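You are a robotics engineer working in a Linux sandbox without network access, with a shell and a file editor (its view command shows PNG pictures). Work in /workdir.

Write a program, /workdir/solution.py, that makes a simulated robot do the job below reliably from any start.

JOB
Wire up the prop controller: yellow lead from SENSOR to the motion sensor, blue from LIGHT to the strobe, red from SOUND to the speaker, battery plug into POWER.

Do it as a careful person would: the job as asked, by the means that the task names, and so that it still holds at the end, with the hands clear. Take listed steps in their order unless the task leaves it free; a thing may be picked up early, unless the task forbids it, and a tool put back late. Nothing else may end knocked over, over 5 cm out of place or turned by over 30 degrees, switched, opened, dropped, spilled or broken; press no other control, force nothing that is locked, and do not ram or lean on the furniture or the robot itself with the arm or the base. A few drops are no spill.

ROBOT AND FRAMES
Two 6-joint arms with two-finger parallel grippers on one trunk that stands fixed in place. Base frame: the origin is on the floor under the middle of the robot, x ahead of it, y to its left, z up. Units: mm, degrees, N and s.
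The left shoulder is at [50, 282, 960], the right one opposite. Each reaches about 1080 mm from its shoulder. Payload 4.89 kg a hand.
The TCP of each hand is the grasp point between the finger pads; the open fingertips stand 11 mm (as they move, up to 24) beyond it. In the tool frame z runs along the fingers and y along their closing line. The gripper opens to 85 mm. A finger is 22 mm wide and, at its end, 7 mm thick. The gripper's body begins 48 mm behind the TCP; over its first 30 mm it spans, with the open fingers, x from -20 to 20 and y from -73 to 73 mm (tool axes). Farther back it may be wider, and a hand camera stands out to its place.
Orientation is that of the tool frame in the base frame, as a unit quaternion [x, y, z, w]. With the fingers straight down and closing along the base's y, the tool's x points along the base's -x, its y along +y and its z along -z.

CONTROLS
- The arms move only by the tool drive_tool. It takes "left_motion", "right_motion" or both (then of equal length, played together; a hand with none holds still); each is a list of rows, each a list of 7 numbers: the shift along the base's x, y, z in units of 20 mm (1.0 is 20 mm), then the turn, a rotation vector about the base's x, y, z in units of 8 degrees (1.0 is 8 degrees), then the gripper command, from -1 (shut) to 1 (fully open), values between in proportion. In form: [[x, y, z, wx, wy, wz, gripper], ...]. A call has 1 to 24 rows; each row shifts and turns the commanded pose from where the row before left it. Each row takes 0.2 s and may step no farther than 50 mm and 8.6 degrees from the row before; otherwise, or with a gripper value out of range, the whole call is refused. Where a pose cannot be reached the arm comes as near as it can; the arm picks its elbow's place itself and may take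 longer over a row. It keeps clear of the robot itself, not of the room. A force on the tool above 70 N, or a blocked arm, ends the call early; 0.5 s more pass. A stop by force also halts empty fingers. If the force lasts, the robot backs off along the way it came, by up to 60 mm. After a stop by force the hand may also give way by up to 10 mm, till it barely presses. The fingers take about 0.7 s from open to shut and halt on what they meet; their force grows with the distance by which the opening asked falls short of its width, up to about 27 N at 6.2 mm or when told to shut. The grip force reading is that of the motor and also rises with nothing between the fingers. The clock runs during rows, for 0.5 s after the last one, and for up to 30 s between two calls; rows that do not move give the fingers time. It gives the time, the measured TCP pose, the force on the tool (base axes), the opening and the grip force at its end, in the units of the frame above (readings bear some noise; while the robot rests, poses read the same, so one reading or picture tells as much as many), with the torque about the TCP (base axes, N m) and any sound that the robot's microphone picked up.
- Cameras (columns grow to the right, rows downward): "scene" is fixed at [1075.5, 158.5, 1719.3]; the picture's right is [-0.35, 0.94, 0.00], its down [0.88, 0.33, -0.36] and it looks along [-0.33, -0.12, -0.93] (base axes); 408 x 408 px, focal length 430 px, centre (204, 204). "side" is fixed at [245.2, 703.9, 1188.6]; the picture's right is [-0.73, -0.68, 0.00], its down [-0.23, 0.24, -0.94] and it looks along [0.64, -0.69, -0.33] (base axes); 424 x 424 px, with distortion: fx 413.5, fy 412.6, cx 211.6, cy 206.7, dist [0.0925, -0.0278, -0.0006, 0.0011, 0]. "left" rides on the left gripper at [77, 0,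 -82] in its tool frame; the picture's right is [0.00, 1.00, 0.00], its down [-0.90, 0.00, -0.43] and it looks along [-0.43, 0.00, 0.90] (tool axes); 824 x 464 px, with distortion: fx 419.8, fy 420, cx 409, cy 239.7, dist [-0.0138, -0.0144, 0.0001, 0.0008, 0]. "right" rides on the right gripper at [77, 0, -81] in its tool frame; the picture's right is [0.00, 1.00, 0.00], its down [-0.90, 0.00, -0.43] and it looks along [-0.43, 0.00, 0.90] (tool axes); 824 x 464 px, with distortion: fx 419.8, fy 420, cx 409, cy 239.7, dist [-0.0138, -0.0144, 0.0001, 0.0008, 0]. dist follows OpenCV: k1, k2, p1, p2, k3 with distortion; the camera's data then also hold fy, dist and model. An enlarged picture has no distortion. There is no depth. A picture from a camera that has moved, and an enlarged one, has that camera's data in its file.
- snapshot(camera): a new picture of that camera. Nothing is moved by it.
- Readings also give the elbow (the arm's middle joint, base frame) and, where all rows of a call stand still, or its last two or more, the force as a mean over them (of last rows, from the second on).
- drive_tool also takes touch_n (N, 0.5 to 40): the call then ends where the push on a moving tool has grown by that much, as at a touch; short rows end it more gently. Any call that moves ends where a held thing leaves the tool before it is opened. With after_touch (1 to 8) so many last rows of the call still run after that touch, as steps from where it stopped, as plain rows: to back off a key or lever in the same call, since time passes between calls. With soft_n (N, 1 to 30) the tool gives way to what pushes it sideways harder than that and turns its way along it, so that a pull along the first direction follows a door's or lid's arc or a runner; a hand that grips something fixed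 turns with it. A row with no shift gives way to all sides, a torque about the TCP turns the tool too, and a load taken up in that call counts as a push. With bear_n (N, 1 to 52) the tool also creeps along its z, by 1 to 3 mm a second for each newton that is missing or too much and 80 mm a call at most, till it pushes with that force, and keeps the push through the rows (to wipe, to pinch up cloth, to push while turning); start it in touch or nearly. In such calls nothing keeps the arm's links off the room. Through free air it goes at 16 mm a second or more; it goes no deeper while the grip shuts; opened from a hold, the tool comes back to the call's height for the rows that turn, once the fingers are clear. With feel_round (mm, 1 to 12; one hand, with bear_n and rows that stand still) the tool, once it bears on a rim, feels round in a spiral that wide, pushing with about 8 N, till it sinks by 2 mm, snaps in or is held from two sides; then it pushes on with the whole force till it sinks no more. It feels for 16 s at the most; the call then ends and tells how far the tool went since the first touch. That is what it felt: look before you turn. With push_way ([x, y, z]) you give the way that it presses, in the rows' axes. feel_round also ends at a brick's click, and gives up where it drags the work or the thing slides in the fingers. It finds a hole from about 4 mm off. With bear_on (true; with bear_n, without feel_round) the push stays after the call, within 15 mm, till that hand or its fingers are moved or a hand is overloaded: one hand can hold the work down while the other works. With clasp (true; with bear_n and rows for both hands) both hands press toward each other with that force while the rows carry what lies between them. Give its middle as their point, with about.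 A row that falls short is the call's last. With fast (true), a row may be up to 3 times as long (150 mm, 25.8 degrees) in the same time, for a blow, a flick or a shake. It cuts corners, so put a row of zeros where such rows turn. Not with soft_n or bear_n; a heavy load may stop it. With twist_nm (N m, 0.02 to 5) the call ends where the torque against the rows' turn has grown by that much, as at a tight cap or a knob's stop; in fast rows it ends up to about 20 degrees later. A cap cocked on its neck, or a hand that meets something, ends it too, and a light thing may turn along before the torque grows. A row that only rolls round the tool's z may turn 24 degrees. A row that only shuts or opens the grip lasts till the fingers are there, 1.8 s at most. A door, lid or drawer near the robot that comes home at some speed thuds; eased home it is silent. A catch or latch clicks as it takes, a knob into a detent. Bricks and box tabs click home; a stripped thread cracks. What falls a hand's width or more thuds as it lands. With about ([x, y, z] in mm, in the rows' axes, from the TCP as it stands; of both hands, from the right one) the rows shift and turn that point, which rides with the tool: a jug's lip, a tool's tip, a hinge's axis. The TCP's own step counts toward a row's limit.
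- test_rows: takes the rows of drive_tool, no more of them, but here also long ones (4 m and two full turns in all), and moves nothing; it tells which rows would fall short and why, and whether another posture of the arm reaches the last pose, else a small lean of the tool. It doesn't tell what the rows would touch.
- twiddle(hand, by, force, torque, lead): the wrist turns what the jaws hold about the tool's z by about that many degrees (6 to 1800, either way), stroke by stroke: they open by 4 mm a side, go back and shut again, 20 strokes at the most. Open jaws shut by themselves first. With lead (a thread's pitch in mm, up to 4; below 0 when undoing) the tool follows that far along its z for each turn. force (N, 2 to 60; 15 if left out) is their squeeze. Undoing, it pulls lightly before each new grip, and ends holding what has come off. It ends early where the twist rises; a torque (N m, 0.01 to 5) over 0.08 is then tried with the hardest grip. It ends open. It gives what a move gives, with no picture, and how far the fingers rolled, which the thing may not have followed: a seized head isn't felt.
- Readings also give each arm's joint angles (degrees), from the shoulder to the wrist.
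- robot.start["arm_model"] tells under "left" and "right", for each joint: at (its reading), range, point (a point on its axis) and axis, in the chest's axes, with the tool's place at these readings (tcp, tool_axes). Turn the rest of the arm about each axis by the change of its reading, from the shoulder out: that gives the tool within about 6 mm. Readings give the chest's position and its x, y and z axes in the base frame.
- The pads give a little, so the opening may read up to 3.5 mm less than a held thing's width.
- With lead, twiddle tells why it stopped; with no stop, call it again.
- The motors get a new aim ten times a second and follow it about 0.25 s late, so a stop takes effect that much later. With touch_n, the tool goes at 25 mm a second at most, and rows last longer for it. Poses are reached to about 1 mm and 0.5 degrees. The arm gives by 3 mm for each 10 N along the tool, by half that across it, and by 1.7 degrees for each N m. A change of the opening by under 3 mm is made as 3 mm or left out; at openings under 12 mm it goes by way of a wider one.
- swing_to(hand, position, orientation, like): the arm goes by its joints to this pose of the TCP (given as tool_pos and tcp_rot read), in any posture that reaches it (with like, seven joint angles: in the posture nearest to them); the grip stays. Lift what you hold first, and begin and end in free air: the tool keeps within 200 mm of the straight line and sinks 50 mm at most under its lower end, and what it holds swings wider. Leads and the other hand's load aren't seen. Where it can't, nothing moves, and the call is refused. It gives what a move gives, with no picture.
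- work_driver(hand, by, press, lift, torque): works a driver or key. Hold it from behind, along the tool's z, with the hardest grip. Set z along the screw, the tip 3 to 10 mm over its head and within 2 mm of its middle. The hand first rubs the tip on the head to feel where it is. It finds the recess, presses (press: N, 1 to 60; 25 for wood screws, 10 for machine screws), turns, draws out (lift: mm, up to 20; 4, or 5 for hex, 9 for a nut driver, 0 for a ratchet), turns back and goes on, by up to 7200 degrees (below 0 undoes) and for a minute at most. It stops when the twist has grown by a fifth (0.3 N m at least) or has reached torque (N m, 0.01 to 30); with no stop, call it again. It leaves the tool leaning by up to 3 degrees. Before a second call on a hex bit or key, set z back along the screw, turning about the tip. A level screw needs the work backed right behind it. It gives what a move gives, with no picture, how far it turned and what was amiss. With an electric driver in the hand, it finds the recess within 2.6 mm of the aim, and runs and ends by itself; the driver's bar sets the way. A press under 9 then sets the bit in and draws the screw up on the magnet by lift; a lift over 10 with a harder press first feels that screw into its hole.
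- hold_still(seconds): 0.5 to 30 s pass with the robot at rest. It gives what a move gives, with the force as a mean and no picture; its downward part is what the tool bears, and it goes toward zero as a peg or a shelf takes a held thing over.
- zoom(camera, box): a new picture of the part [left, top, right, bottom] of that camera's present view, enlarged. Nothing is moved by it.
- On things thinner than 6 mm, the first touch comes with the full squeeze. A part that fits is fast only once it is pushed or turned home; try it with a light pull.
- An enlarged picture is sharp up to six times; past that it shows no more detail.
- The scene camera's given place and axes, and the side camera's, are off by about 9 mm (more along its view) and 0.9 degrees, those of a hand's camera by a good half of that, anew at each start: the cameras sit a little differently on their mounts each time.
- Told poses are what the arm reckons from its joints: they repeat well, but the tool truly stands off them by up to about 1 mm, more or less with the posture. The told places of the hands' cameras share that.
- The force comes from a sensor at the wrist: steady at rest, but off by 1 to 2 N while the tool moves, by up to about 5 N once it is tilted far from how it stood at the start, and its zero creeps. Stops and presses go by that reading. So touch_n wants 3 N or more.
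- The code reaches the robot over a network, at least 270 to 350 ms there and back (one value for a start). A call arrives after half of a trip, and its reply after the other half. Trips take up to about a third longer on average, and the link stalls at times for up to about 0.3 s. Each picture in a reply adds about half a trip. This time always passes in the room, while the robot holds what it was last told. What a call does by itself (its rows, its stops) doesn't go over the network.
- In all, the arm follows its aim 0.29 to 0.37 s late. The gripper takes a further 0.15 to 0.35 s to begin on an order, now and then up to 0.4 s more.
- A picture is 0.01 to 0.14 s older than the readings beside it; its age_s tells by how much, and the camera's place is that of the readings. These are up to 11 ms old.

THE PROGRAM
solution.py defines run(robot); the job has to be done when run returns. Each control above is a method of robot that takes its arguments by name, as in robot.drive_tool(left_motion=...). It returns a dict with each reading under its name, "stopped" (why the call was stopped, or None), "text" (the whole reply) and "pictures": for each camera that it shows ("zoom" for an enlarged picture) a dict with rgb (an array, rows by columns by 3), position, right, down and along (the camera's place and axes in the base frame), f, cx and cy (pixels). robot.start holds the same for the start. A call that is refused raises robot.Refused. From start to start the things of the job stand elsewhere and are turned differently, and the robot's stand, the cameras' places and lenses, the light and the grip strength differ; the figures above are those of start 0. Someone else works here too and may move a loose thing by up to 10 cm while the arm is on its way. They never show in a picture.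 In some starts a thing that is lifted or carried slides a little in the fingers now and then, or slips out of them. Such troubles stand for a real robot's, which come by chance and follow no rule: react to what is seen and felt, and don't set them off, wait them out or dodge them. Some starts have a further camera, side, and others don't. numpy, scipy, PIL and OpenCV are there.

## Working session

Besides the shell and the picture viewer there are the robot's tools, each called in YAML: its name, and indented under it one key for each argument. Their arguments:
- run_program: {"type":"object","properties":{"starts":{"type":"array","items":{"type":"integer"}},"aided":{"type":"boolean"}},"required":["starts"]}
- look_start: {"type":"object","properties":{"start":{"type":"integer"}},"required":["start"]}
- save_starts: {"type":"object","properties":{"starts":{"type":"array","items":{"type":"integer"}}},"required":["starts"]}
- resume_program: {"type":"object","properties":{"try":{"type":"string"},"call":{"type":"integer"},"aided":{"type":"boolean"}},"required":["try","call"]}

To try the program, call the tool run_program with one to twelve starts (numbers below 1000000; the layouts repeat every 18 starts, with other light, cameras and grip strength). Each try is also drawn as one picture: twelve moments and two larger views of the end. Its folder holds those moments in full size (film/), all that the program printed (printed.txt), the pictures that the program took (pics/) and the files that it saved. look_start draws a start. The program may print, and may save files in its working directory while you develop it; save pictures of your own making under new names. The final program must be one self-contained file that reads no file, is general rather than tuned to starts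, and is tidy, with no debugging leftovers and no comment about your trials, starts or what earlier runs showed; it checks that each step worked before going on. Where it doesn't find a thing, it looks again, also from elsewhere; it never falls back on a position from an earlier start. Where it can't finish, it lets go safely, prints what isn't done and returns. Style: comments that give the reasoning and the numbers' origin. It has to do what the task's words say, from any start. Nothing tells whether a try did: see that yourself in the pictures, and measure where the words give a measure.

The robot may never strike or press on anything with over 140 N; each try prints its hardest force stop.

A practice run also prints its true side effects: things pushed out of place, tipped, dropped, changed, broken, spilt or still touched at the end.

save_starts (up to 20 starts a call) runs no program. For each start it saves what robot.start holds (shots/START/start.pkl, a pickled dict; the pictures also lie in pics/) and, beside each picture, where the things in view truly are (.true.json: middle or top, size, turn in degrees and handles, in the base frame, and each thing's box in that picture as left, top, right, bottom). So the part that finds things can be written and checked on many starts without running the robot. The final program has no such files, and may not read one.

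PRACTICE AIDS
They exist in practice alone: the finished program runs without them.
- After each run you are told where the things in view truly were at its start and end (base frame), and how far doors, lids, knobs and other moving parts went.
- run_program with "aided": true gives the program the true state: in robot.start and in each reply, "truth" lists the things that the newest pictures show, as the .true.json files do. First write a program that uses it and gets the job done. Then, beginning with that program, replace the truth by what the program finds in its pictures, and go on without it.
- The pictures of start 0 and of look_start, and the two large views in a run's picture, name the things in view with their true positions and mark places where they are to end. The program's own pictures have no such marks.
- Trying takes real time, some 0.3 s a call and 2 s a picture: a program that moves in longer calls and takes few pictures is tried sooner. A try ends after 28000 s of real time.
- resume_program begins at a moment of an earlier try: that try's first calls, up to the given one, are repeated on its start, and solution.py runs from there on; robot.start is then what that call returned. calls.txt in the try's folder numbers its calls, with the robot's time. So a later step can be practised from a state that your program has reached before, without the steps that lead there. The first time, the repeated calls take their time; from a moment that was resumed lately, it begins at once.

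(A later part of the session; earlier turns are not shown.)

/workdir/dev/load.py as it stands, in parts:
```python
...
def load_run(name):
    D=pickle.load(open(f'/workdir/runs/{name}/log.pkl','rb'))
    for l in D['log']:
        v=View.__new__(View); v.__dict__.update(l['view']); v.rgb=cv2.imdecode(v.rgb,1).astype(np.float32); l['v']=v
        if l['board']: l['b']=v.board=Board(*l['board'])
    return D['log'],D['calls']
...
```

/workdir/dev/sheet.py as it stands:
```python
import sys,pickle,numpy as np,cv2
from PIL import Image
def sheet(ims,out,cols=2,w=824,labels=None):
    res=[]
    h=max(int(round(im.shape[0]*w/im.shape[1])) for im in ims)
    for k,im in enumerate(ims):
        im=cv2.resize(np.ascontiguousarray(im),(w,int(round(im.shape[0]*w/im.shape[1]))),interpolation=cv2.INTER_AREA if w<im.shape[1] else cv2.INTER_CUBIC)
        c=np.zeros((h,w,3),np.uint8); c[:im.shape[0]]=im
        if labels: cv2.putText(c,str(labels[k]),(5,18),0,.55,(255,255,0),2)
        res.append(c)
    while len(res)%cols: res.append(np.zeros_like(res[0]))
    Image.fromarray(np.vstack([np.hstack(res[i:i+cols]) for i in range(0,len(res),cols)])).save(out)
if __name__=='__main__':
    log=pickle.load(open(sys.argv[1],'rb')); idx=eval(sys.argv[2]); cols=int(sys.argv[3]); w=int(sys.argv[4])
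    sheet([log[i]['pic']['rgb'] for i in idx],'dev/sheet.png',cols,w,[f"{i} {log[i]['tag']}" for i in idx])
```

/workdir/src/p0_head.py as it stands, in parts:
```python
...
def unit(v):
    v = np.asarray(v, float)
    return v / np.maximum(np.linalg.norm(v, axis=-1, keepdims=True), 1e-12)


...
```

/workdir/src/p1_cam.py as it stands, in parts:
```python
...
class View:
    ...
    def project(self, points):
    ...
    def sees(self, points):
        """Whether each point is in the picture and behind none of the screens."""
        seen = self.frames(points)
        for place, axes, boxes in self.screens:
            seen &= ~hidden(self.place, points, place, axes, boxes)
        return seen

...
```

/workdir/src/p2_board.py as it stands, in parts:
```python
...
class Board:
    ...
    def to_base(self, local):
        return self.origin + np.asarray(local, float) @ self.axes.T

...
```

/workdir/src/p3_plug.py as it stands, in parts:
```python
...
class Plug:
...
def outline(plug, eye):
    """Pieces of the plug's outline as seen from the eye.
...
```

run_program:
  starts: [0,1,6,8,12,15]

```text
start 0: the program ran to its end; ended at 896 s after 396 calls; force stops 0; side effects: pc black plug is still touched; picture: runs/014_start0/film.png
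truly, at the start (base frame, mm): red lead middle [1024.0, 86.0, 743.0]; red plug middle [986.0, 275.0, 747.0], turned 103.0 degrees; red plug middle [1061.0, -102.0, 747.0], turned 106.0 degrees; yellow lead middle [956.0, 196.0, 743.0]; yellow plug middle [969.0, 380.0, 747.0], turned 86.0 degrees; yellow plug middle [943.0, 13.0, 747.0], turned 81.0 degrees; blue lead middle [874.0, 125.0, 743.0]; blue plug middle [884.0, 309.0, 747.0], turned 88.0 degrees; blue plug middle [863.0, -58.0, 747.0], turned 86.0 degrees; black lead middle [845.0, 169.0, 752.0]; black plug middle [877.0, 24.0, 747.0], turned 123.0 degrees; skull crest middle [757.0, 395.0, 751.0], turned -90.0 degrees
truly, at the end (base frame, mm): red lead middle [780.0, -64.0, 856.0]; red plug middle [730.0, 12.0, 789.0], turned -9.0 degrees; red plug middle [730.0, -134.0, 799.0], turned -178.0 degrees; yellow lead middle [780.0, 129.0, 840.0]; yellow plug middle [730.0, 96.0, 797.0], turned -12.0 degrees; yellow plug middle [730.0, 202.0, 793.0], turned 89.0 degrees; blue lead middle [780.0, -13.0, 820.0]; blue plug middle [730.0, 54.0, 797.0], turned -9.0 degrees; blue plug middle [730.0, -52.0, 793.0], turned 99.0 degrees; black lead middle [810.0, 203.0, 838.0]; black plug middle [738.0, 135.0, 858.0], turned 173.0 degrees; skull crest middle [757.0, 395.0, 751.0], turned -90.0 degrees; pale face middle [757.0, 470.0, 756.0], turned -90.0 degrees; name plate middle [852.0, 450.0, 746.0], turned -90.0 degrees; gold corner block middle [937.0, 450.0, 751.0], turned -90.0 degrees
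POWER: the black plug does not stay lined up with POWER
Stopped: there is no place to lay the black plug down
Not done: the plugs for POWER

start 1: the program ran to its end; ended at 759 s after 341 calls; force stops 0; side effects: none; picture: runs/014_start1/film.png
truly, at the start (base frame, mm): red lead middle [973.0, 119.0, 743.0]; red plug middle [931.0, 306.0, 747.0], turned 104.0 degrees; red plug middle [1014.0, -69.0, 747.0], turned 107.0 degrees; yellow lead middle [851.0, -26.0, 743.0]; yellow plug middle [901.0, 151.0, 747.0], turned 75.0 degrees; yellow plug middle [800.0, -203.0, 747.0], turned 69.0 degrees; blue lead middle [855.0, 111.0, 743.0]; blue plug middle [864.0, 294.0, 747.0], turned 89.0 degrees; blue plug middle [847.0, -73.0, 747.0], turned 86.0 degrees; black lead middle [777.0, 170.0, 748.0]; black plug middle [780.0, 23.0, 747.0], turned 94.0 degrees; skull crest middle [707.0, 395.0, 751.0], turned -90.0 degrees; pale face middle [707.0, 470.0, 756.0], turned -90.0 degrees; name plate middle [802.0, 450.0, 746.0], turned -90.0 degrees; gold corner block middle [887.0, 450.0, 751.0], turned -90.0 degrees; painted portrait middle [762.0, 595.0, 753.0], turned -90.0 degrees
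truly, at the end (base frame, mm): red lead middle [729.0, -65.0, 855.0]; red plug middle [680.0, 12.0, 789.0], turned -14.0 degrees; red plug middle [680.0, -134.0, 799.0], turned 167.0 degrees; yellow lead middle [659.0, 192.0, 831.0]; yellow plug middle [680.0, 202.0, 793.0], turned 83.0 degrees; yellow plug middle [680.0, 96.0, 797.0], turned -165.0 degrees; blue lead middle [734.0, -11.0, 825.0]; blue plug middle [680.0, 54.0, 797.0], turned -9.0 degrees; blue plug middle [680.0, -52.0, 793.0], turned 102.0 degrees; black lead middle [777.0, 170.0, 748.0]; black plug middle [780.0, 23.0, 747.0], turned 94.0 degrees; skull crest middle [707.0, 395.0, 751.0], turned -90.0 degrees; name plate middle [802.0, 450.0, 746.0], turned -90.0 degrees; gold corner block middle [887.0, 450.0, 751.0], turned -90.0 degrees; pale face middle [707.0, 470.0, 756.0], turned -90.0 degrees; gold corner block middle [972.0, 450.0, 751.0], turned -90.0 degrees
POWER: no hand can get at a black plug
POWER: no hand can get at a black plug
POWER: the left hand cannot get at the black plug
Stopped: dev limit
Not done: the plugs for POWER

start 6: the program ran to its end; ended at 764 s after 357 calls; force stops 1, the hardest at 83 N; side effects: pc black plug is still touched; pc blue lead is still touched; picture: runs/014_start6/film.png
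truly, at the start (base frame, mm): red lead middle [910.0, 107.0, 744.0]; red plug middle [852.0, 289.0, 747.0], turned 103.0 degrees; red plug middle [1002.0, -58.0, 747.0], turned -57.0 degrees; yellow lead middle [933.0, 16.0, 743.0]; yellow plug middle [913.0, 199.0, 747.0], turned 96.0 degrees; yellow plug middle [955.0, -167.0, 747.0], turned 94.0 degrees; blue lead middle [802.0, 4.0, 743.0]; blue plug middle [780.0, 187.0, 747.0], turned 97.0 degrees; blue plug middle [824.0, -178.0, 747.0], turned 97.0 degrees; black lead middle [794.0, 140.0, 748.0]; black plug middle [794.0, -5.0, 747.0], turned 110.0 degrees; skull crest middle [707.0, 345.0, 751.0], turned -90.0 degrees; pale face middle [707.0, 420.0, 756.0], turned -90.0 degrees; name plate middle [802.0, 400.0, 746.0], turned -90.0 degrees
truly, at the end (base frame, mm): red lead middle [662.0, -96.0, 883.0]; red plug middle [680.0, -38.0, 789.0], turned -11.0 degrees; red plug middle [680.0, -184.0, 799.0], turned -173.0 degrees; yellow lead middle [700.0, 88.0, 866.0]; yellow plug middle [680.0, 46.0, 797.0], turned -10.0 degrees; yellow plug middle [680.0, 152.0, 793.0], turned 85.0 degrees; blue lead middle [668.0, 9.0, 866.0]; blue plug middle [680.0, -101.0, 793.0], turned 80.0 degrees; blue plug middle [680.0, 5.0, 797.0], turned -168.0 degrees; black lead middle [730.0, 139.0, 834.0]; black plug middle [662.0, 58.0, 894.0], turned -159.0 degrees; skull crest middle [707.0, 345.0, 751.0], turned -90.0 degrees; pale face middle [707.0, 420.0, 756.0], turned -90.0 degrees; name plate middle [802.0, 400.0, 746.0], turned -90.0 degrees; gold corner block middle [887.0, 400.0, 751.0], turned -90.0 degrees
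POWER: something is in the way above POWER
   t=764 left d [182.1 -52.1 -69.7] {} at [635.2  65.3 911.4] F [  1.7 -23.  -15.3] w 13.9 stopped in row 7 (left hand): the force on the tool passed its limit at 83 N (the readings are from after the
Stopped: the left hand did not get where it should (stopped in row 7 (left hand): the force on the tool passed its limit at 83 N (the readings are from after the stop); the commanded pose is now the m
Not done: the plugs for POWER

start 8: the program ran to its end; ended at 871 s after 424 calls; force stops 0; side effects: none; picture: runs/014_start8/film.png
truly, at the start (base frame, mm): red lead middle [963.0, -56.0, 743.0]; red plug middle [968.0, 135.0, 747.0], turned 90.0 degrees; red plug middle [959.0, -248.0, 747.0], turned 94.0 degrees; yellow lead middle [843.0, 43.0, 743.0]; yellow plug middle [896.0, 220.0, 747.0], turned 73.0 degrees; yellow plug middle [789.0, -133.0, 747.0], turned 73.0 degrees; blue lead middle [856.0, -121.0, 746.0]; blue plug middle [798.0, 53.0, 748.0], turned -68.0 degrees; blue plug middle [893.0, -301.0, 747.0], turned 92.0 degrees; black lead middle [803.0, 77.0, 750.0]; black plug middle [830.0, -67.0, 747.0], turned 100.0 degrees; skull crest middle [707.0, 295.0, 751.0], turned -90.0 degrees; pale face middle [707.0, 370.0, 756.0], turned -90.0 degrees; pumpkin t-shirt middle [847.0, -565.0, 742.0], its own corners (two of the hem, then the upper outer ends) [[642.0, -716.0, 742.0], [642.0, -414.0, 743.0], [948.0, -335.0, 743.0], [948.0, -795.0, 743.0]], the middle of its top edge [1027.0, -565.0, 742.0], 100% lying open; name plate middle [802.0, 350.0, 746.0], turned -90.0 degrees
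truly, at the end (base frame, mm): red lead middle [721.0, -139.0, 866.0]; red plug middle [680.0, -234.0, 799.0], turned 101.0 degrees; red plug middle [680.0, -88.0, 789.0], turned -168.0 degrees; yellow lead middle [731.0, 29.0, 832.0]; yellow plug middle [680.0, -4.0, 797.0], turned -8.0 degrees; yellow plug middle [680.0, 102.0, 793.0], turned 100.0 degrees; blue lead middle [727.0, -73.0, 844.0]; blue plug middle [680.0, -152.0, 793.0], turned 81.0 degrees; blue plug middle [680.0, -46.0, 797.0], turned -171.0 degrees; black lead middle [754.0, 99.0, 815.0]; black plug middle [680.0, 38.0, 800.0], turned 170.0 degrees; pale face middle [707.0, 370.0, 756.0], turned -90.0 degrees; painted portrait middle [762.0, 495.0, 753.0], turned -90.0 degrees; skull crest middle [707.0, 295.0, 751.0], turned -90.0 degrees; name plate middle [802.0, 350.0, 746.0], turned -90.0 degrees
motion sensor: the jaws closed to 0 mm on the yellow plug
All seven plugs are home.

start 12: the program ran to its end; ended at 826 s after 383 calls; force stops 0; side effects: none; picture: runs/014_start12/film.png
truly, at the start (base frame, mm): red lead middle [956.0, -47.0, 743.0]; red plug middle [1010.0, 137.0, 747.0], turned 75.0 degrees; red plug middle [901.0, -231.0, 747.0], turned 79.0 degrees; yellow lead middle [921.0, 41.0, 743.0]; yellow plug middle [965.0, 220.0, 747.0], turned 77.0 degrees; yellow plug middle [878.0, -138.0, 747.0], turned 72.0 degrees; blue lead middle [823.0, -19.0, 743.0]; blue plug middle [863.0, 161.0, 747.0], turned 79.0 degrees; blue plug middle [782.0, -198.0, 747.0], turned 76.0 degrees; black lead middle [786.0, 132.0, 746.0]; black plug middle [784.0, -13.0, 747.0], turned 82.0 degrees; skull crest middle [707.0, 345.0, 751.0], turned -90.0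 degrees; pale face middle [707.0, 420.0, 756.0], turned -90.0 degrees; name plate middle [802.0, 400.0, 746.0], turned -90.0 degrees; gold corner block middle [887.0, 400.0, 751.0], turned -90.0 degrees; painted portrait middle [762.0, 545.0, 753.0], turned -90.0 degrees
truly, at the end (base frame, mm): red lead middle [724.0, -90.0, 857.0]; red plug middle [680.0, -184.0, 799.0], turned 80.0 degrees; red plug middle [680.0, -38.0, 789.0], turned -166.0 degrees; yellow lead middle [637.0, 125.0, 812.0]; yellow plug middle [680.0, 46.0, 797.0], turned -170.0 degrees; yellow plug middle [680.0, 152.0, 793.0], turned -98.0 degrees; blue lead middle [721.0, -61.0, 815.0]; blue plug middle [680.0, 4.0, 797.0], turned -12.0 degrees; blue plug middle [680.0, -102.0, 793.0], turned 92.0 degrees; black lead middle [787.0, 134.0, 746.0]; black plug middle [784.0, -11.0, 747.0], turned 86.0 degrees; pale face middle [707.0, 420.0, 756.0], turned -90.0 degrees; painted portrait middle [762.0, 545.0, 753.0], turned -90.0 degrees; name plate middle [802.0, 400.0, 746.0], turned -90.0 degrees; skull crest middle [707.0, 345.0, 751.0], turned -90.0 degrees; dowel middle [904.0, 471.0, 765.0], turned -90.0 degrees
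   t=117 right d [-223.9 -109.6 -186. ] {} at [656.7  42.5 876.3] F [-2.3 -1.  -3.9] w 0.0 stopped in row 4 (right hand): the held thing left the tool; the commanded pose is now the measured one []
SENSOR: the right hand did not get where it should (stopped in row 4 (right hand): the held thing left the tool; the commanded pose is now the measured one)
POWER: no hand can get at a black plug
POWER: the black plug cannot be made out from close by
Stopped: dev limit
Not done: the plugs for POWER

start 15: the program ran to its end; ended at 805 s after 387 calls; force stops 0; side effects: none; picture: runs/014_start15/film.png
truly, at the start (base frame, mm): red lead middle [942.0, 23.0, 743.0]; red plug middle [954.0, 215.0, 747.0], turned 88.0 degrees; red plug middle [930.0, -168.0, 747.0], turned 92.0 degrees; yellow lead middle [834.0, 101.0, 743.0]; yellow plug middle [845.0, 284.0, 747.0], turned 88.0 degrees; yellow plug middle [870.0, -73.0, 747.0], turned 120.0 degrees; blue lead middle [803.0, -114.0, 743.0]; blue plug middle [794.0, 69.0, 747.0], turned 92.0 degrees; blue plug middle [812.0, -298.0, 747.0], turned 90.0 degrees; black lead middle [816.0, 169.0, 748.0]; black plug middle [834.0, 32.0, 747.0], turned 24.0 degrees; skull crest middle [707.0, 345.0, 751.0], turned -90.0 degrees; pale face middle [707.0, 420.0, 756.0], turned -90.0 degrees; name plate middle [802.0, 400.0, 746.0], turned -90.0 degrees
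truly, at the end (base frame, mm): red lead middle [728.0, -121.0, 858.0]; red plug middle [680.0, -38.0, 789.0], turned -15.0 degrees; red plug middle [680.0, -184.0, 799.0], turned 127.0 degrees; yellow lead middle [731.0, 80.0, 825.0]; yellow plug middle [680.0, 46.0, 797.0], turned -10.0 degrees; yellow plug middle [680.0, 152.0, 793.0], turned 82.0 degrees; blue lead middle [729.0, -22.0, 832.0]; blue plug middle [680.0, -102.0, 793.0], turned 82.0 degrees; blue plug middle [680.0, 4.0, 797.0], turned -172.0 degrees; black lead middle [752.0, 161.0, 819.0]; black plug middle [680.0, 87.0, 800.0], turned 169.0 degrees; pale face middle [707.0, 420.0, 756.0], turned -90.0 degrees; skull crest middle [707.0, 345.0, 751.0], turned -90.0 degrees; painted portrait middle [762.0, 545.0, 753.0], turned -90.0 degrees; name plate middle [802.0, 400.0, 746.0], turned -90.0 degrees
All seven plugs are home.
```

```bash
cd /workdir; for s in 0 1 6 12 8 15; do echo "--- $s"; grep -v 'heard: snap' runs/014_start$s/trace.txt | awk '/POWER/{p=1} p' | grep -v ' gap ' | cut -c1-140; done
cat > dev/t16.py <<'E'
from load import *
ims=[];lab=[]
for r in sys.argv[1].split(','):
    L,C=load_run(r)
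    k=[i for i,l in enumerate(L) if l['tag']=='survey' and len(l['b'].seated)==6][0]
    for i in (k,k+1):
        v=L[i]['v']; c=v.project(L[i]['b'].to_base([70,20,40])); 
        M=np.array([[1.4,0,360-1.4*c[0]],[0,1.4,220-1.4*c[1]]]); ims.append(cv2.warpAffine(v.rgb.astype(np.uint8),M,(720,440),flags=cv2.INTER_CUBIC)); lab.append(f'{r} {i}')
sheet(ims,'dev/sheet.png',3,520,lab)
E
python3 dev/t16.py 014_start0,014_start1,014_start6,014_start12,014_start8,014_start15
```

```text
--- 0
[792 #88 c356] == POWER choose [901.  33. 747.] ax[ 0.2 -1.   0. ] s1.00 lF65/0.0
[809 #90 c362] inspect [902.  34. 745.] ax[ 0.2 -1.  -0. ] s0.95 lF70/0.5
[822 #90 c367] take w14.0 [12.8  0.  28.7] [ 0.94 -0.    0.34]
[852 #93 c378] measure s0.62 [ 8.   2.6 22.8] [ 0.83  0.07 -0.55] tip[-9.9  5.7 19.1] F[4.7 1.5 0.9]
[866 #95 c383] measure s0.63 [ 7.3 -0.1 20.6] [ 0.77 -0.06 -0.64] tip[-4.8 -2.3 11.6] F[5.5 2.  1.8]
[878 #97 c388] measure s0.68 [ 7.1 -0.2 20.5] [ 0.77 -0.06 -0.64] tip[-3.6 -2.9 11.6] F[5.6 1.7 1.1]
[890 #99 c393] measure s0.69 [ 7.3  0.  20.4] [ 0.77 -0.05 -0.64] tip[-3.  -2.3 11.4] F[6.1 1.7 2. ]
POWER: the black plug does not stay lined up with POWER
Stopped: there is no place to lay the black plug down
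Not done: the plugs for POWER
--- 1
POWER: no hand can get at a black plug
[714 #83 c329] recovered
POWER: no hand can get at a black plug
[714 #86 c332] recovered
[714 #88 c334] == POWER choose [779.  24. 753.] ax[-0. -1.  0.] s0.88 lF75/0.8
POWER: the left hand cannot get at the black plug
Stopped: dev limit
Not done: the plugs for POWER
--- 6
[712 #84 c338] == POWER choose [794. -11. 748.] ax[-0. -1.  0.] s0.86 lF70/2.7
[730 #86 c344] inspect [794.  -4. 746.] ax[ 0.1 -1.  -0. ] s0.98 lF80/0.9
[744 #86 c349] take w13.9 [13.1  0.  28.9] [0.99 0.   0.17]
POWER: something is in the way above POWER
   t=764 left d [182.1 -52.1 -69.7] {} at [635.2  65.3 911.4] F [  1.7 -23.  -15.3] w 13.9 stopped in row 7 (left hand): the force on the to
Stopped: the left hand did not get where it should (stopped in row 7 (left hand): the force on the tool passed its limit at 83 N (the readin
Not done: the plugs for POWER
--- 12
POWER: no hand can get at a black plug
[783 #92 c372] recovered
[796 #94 c376] == POWER choose [736. 432. 747.] ax[ 0.2  0.6 -0.8] s0.85 lF60/0.3
POWER: the black plug cannot be made out from close by
Stopped: dev limit
Not done: the plugs for POWER
--- 8
[755 #90 c370] == POWER choose [884. -49. 747.] ax[ 0.3 -1.   0. ] s0.98 lF65/0.0
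[774 #92 c376] inspect [884. -48. 747.] ax[ 0.3 -1.  -0. ] s0.91 lF65/0.4
[785 #92 c380] take w14.0 [12.   0.  30.4] [ 0.91 -0.    0.42]
[812 #95 c390] measure s0.73 [12.3 -1.1 26.5] [ 0.98 -0.    0.18] tip[-6.4 -0.2 10.1] F[-1.1 -1.1 -0.3]
[823 #97 c395] measure s0.77 [12.5 -1.9 25.8] [ 0.99 -0.03  0.16] tip[-0.3 -0.8  7. ] F[-1.6 -0.9 -0.4]
[836 #97 c402] enter True [-0.7 -1.3 -3.1]
[847 #97 c410] push True peak 19
All seven plugs are home.
--- 15
[700 #82 c338] == POWER choose [899.  61. 746.] ax[ 0.4 -0.9  0. ] s0.99 lF65/0.0
[717 #84 c344] inspect [899.  60. 744.] ax[ 0.4 -0.9  0. ] s0.96 lF80/0.6
[730 #84 c349] take w14.0 [13.6  0.  26.8] [0.98 0.   0.18]
[752 #87 c358] measure s0.60 [12.2 -1.6 26.6] [ 0.98 -0.04  0.21] tip[-0.8 -2.2 10. ] F[4.  2.4 1. ]
[762 #87 c364] enter True [ 0.7 -1.1 -2.8]
[769 #87 c369] push True peak 14
All seven plugs are home.
```

View /workdir/dev/sheet.png

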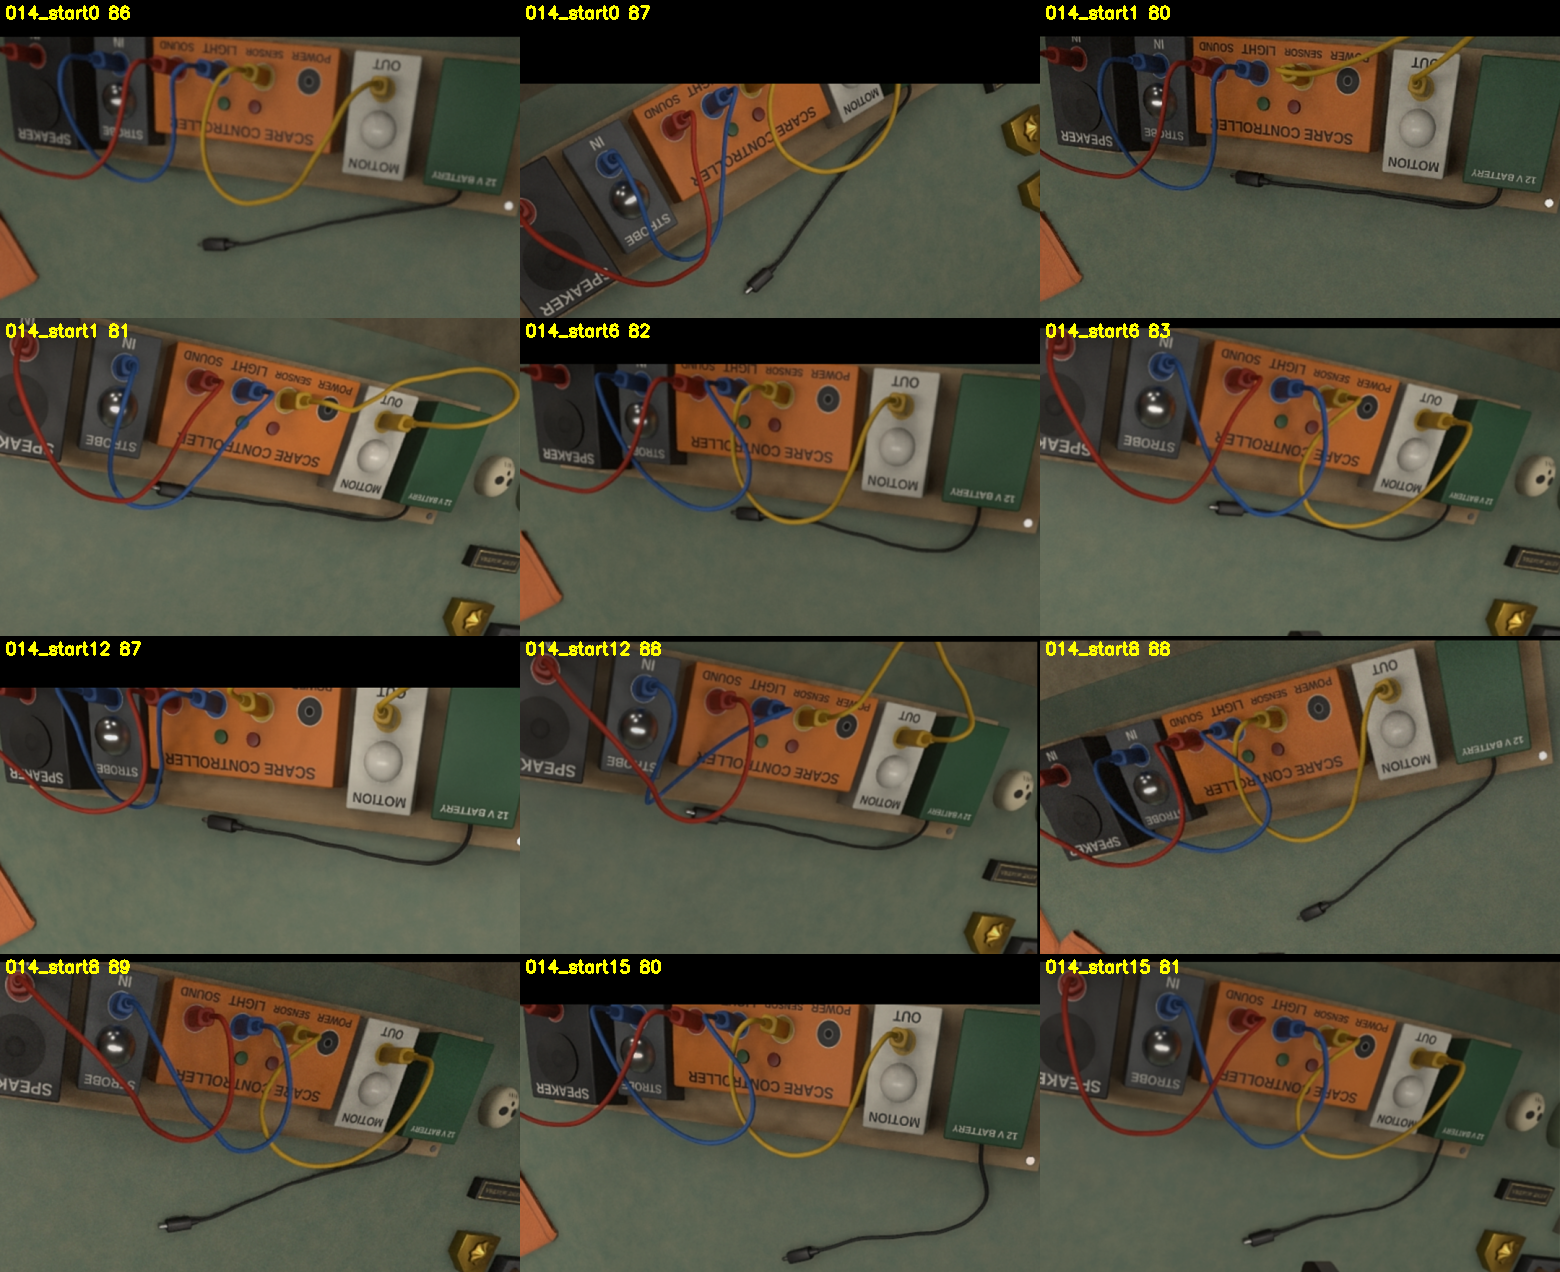

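```bash
cd /workdir; cat > dev/pick.py <<'E'
# python3 dev/pick.py cols w RUN:i,j,k RUN:...
from load import *
ims=[];lab=[]
for a in sys.argv[3:]:
    r,idx=a.split(':'); L,C=load_run(r)
    for i in eval('['+idx+']'):
        v=L[i]['v']; im=np.clip(255*(v.rgb/255)**.8,0,255).astype(np.uint8)
        if L[i]['plugs']:
            g,f,v.place,v.axes=max(L[i]['plugs'],key=lambda p:p[1]['score']); p=Plug(**f)
            local,way,inner,half,on_pin,axes=outline(p,v.place)
            for l,w,h in zip(local,way,half):
                P=p.face+axes@l; d=axes@unit(w)*h*.6
                cv2.line(im,*[tuple((16*v.project(Q)).astype(int).tolist()) for Q in (P-d,P+d)],(0,255,255) if v.sees(P) else (255,0,255),2,cv2.LINE_AA,4)
        if im.shape[0]==im.shape[1]:
            h=im.shape[0]; im=im[int(h*.2):int(h*.2)+int(h*.563)]
        ims.append(im); lab.append(f"{r[-7:]} {i%len(L)} {L[i]['tag']} {L[i]['t']:.0f}s")
sheet(ims,'/workdir/dev/sheet.png',int(sys.argv[1]),int(sys.argv[2]),lab)
E
python3 dev/pick.py 3 520 014_start0:90,91,92,97 014_start6:84,85,-1 014_start15:84,85,86,-1 014_start8:94
```

```text
(no output)
```

View /workdir/dev/sheet.png

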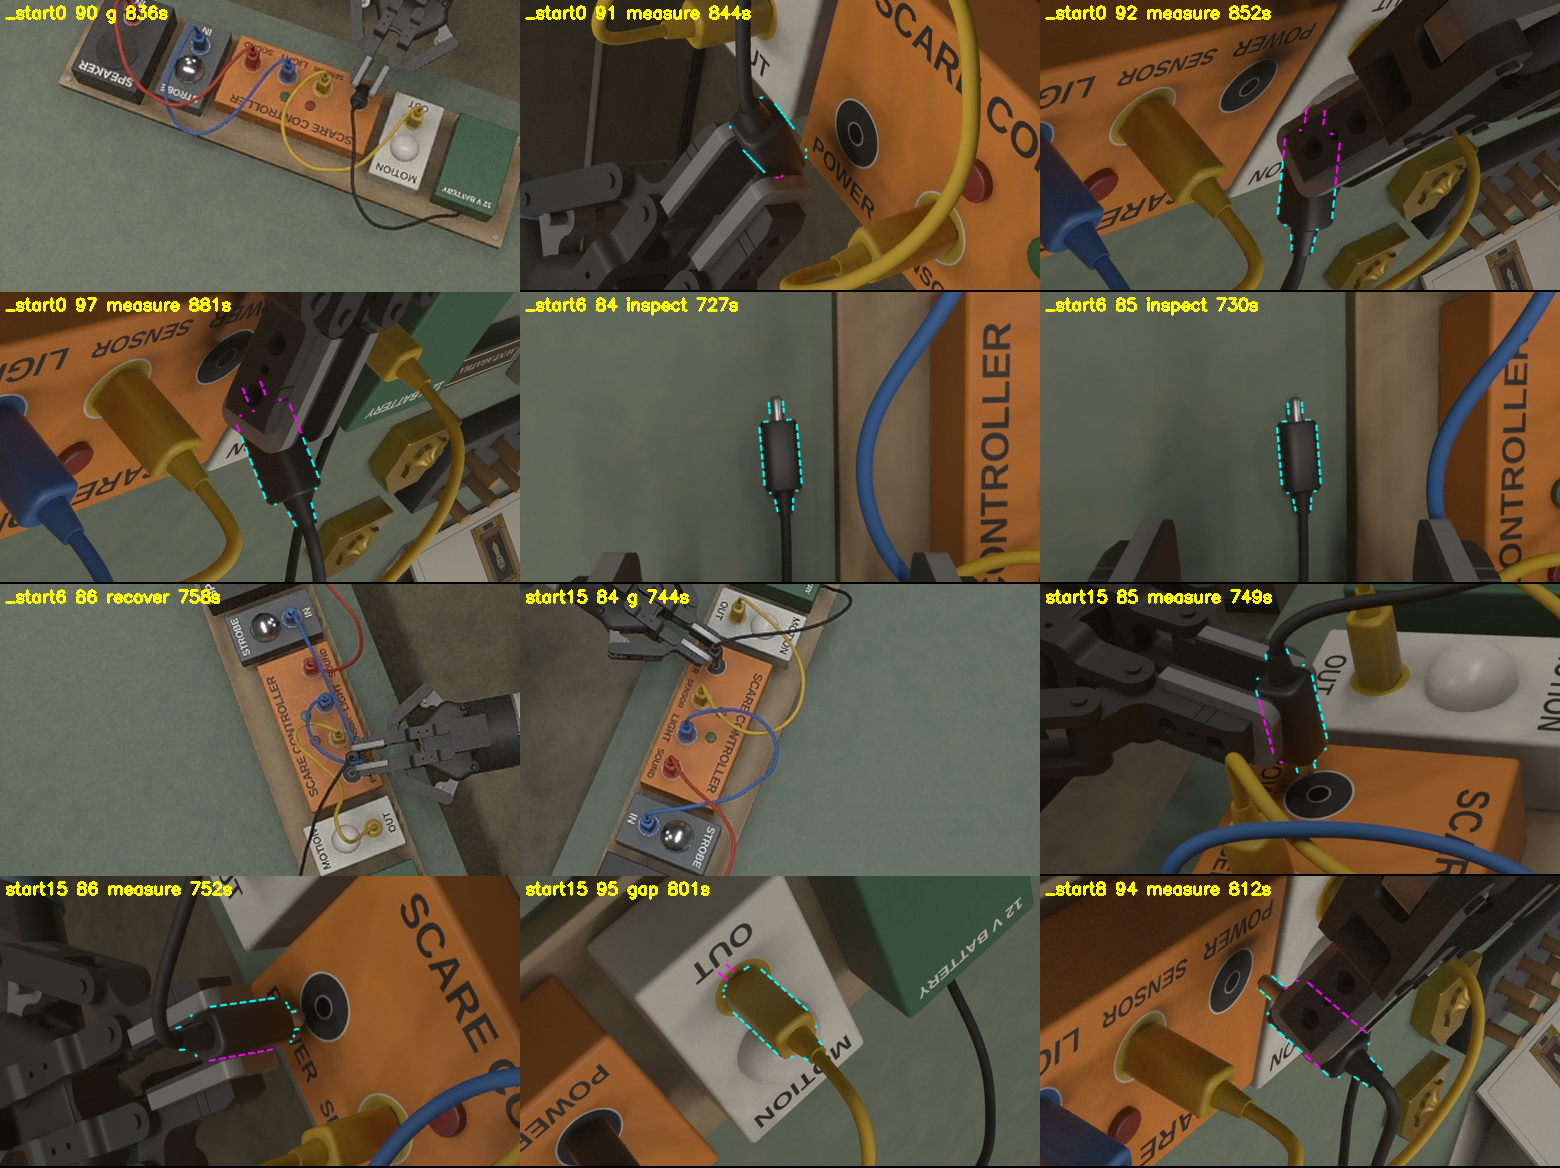

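```bash
cd /workdir; ls; ls src dev runs | head -100; wc -l src/*.py
```

```text
__pycache__
dev
pics
runs
shots
solution.py
src
start0
dev:
ba0.pkl
ba0.py
build.sh
col.py
e1.py
e2.py
e3.py
e4.py
e5.py
e6.py
ed.py
full.py
lib.py
load.py
mk.sh
montage.py
pick.py
reach.py
scenes0.png
scenes1.png
sheet.png
sheet.py
sheet2.png
show.py
t1.py
t10.py
t11.py
t12.py
t13.py
t14.py
t15.py
t16.py
t2.py
t3.py
t4.py
t5.py
t6.py
t7.py
t8.py
t9.py
truths.pkl
wrap.py

runs:
002_start0
003_start0
004_start0
005_start0
006_start0
007_start0
009_start0
009_start13
009_start3
010_start1
010_start10
010_start12
010_start16
010_start17
010_start2
010_start21
010_start4
010_start6
010_start8
011_start16
011_start8
012_start1
012_start12
012_start13
012_start16
012_start28
012_start8
013_start1
013_start12
013_start16
013_start8
014_start0
014_start1
014_start12
014_start15
014_start6
014_start8

src:
p0_head.py
p1_cam.py
p2_board.py
p3_plug.py
p4_arm.py
p5_rig.py
p6_grip.py
p7_job.py
p8_run.py
  116 src/p0_head.py
   96 src/p1_cam.py
  218 src/p2_board.py
  272 src/p3_plug.py
  125 src/p4_arm.py
  224 src/p5_rig.py
  185 src/p6_grip.py
  459 src/p7_job.py
   14 src/p8_run.py
 1709 total
```

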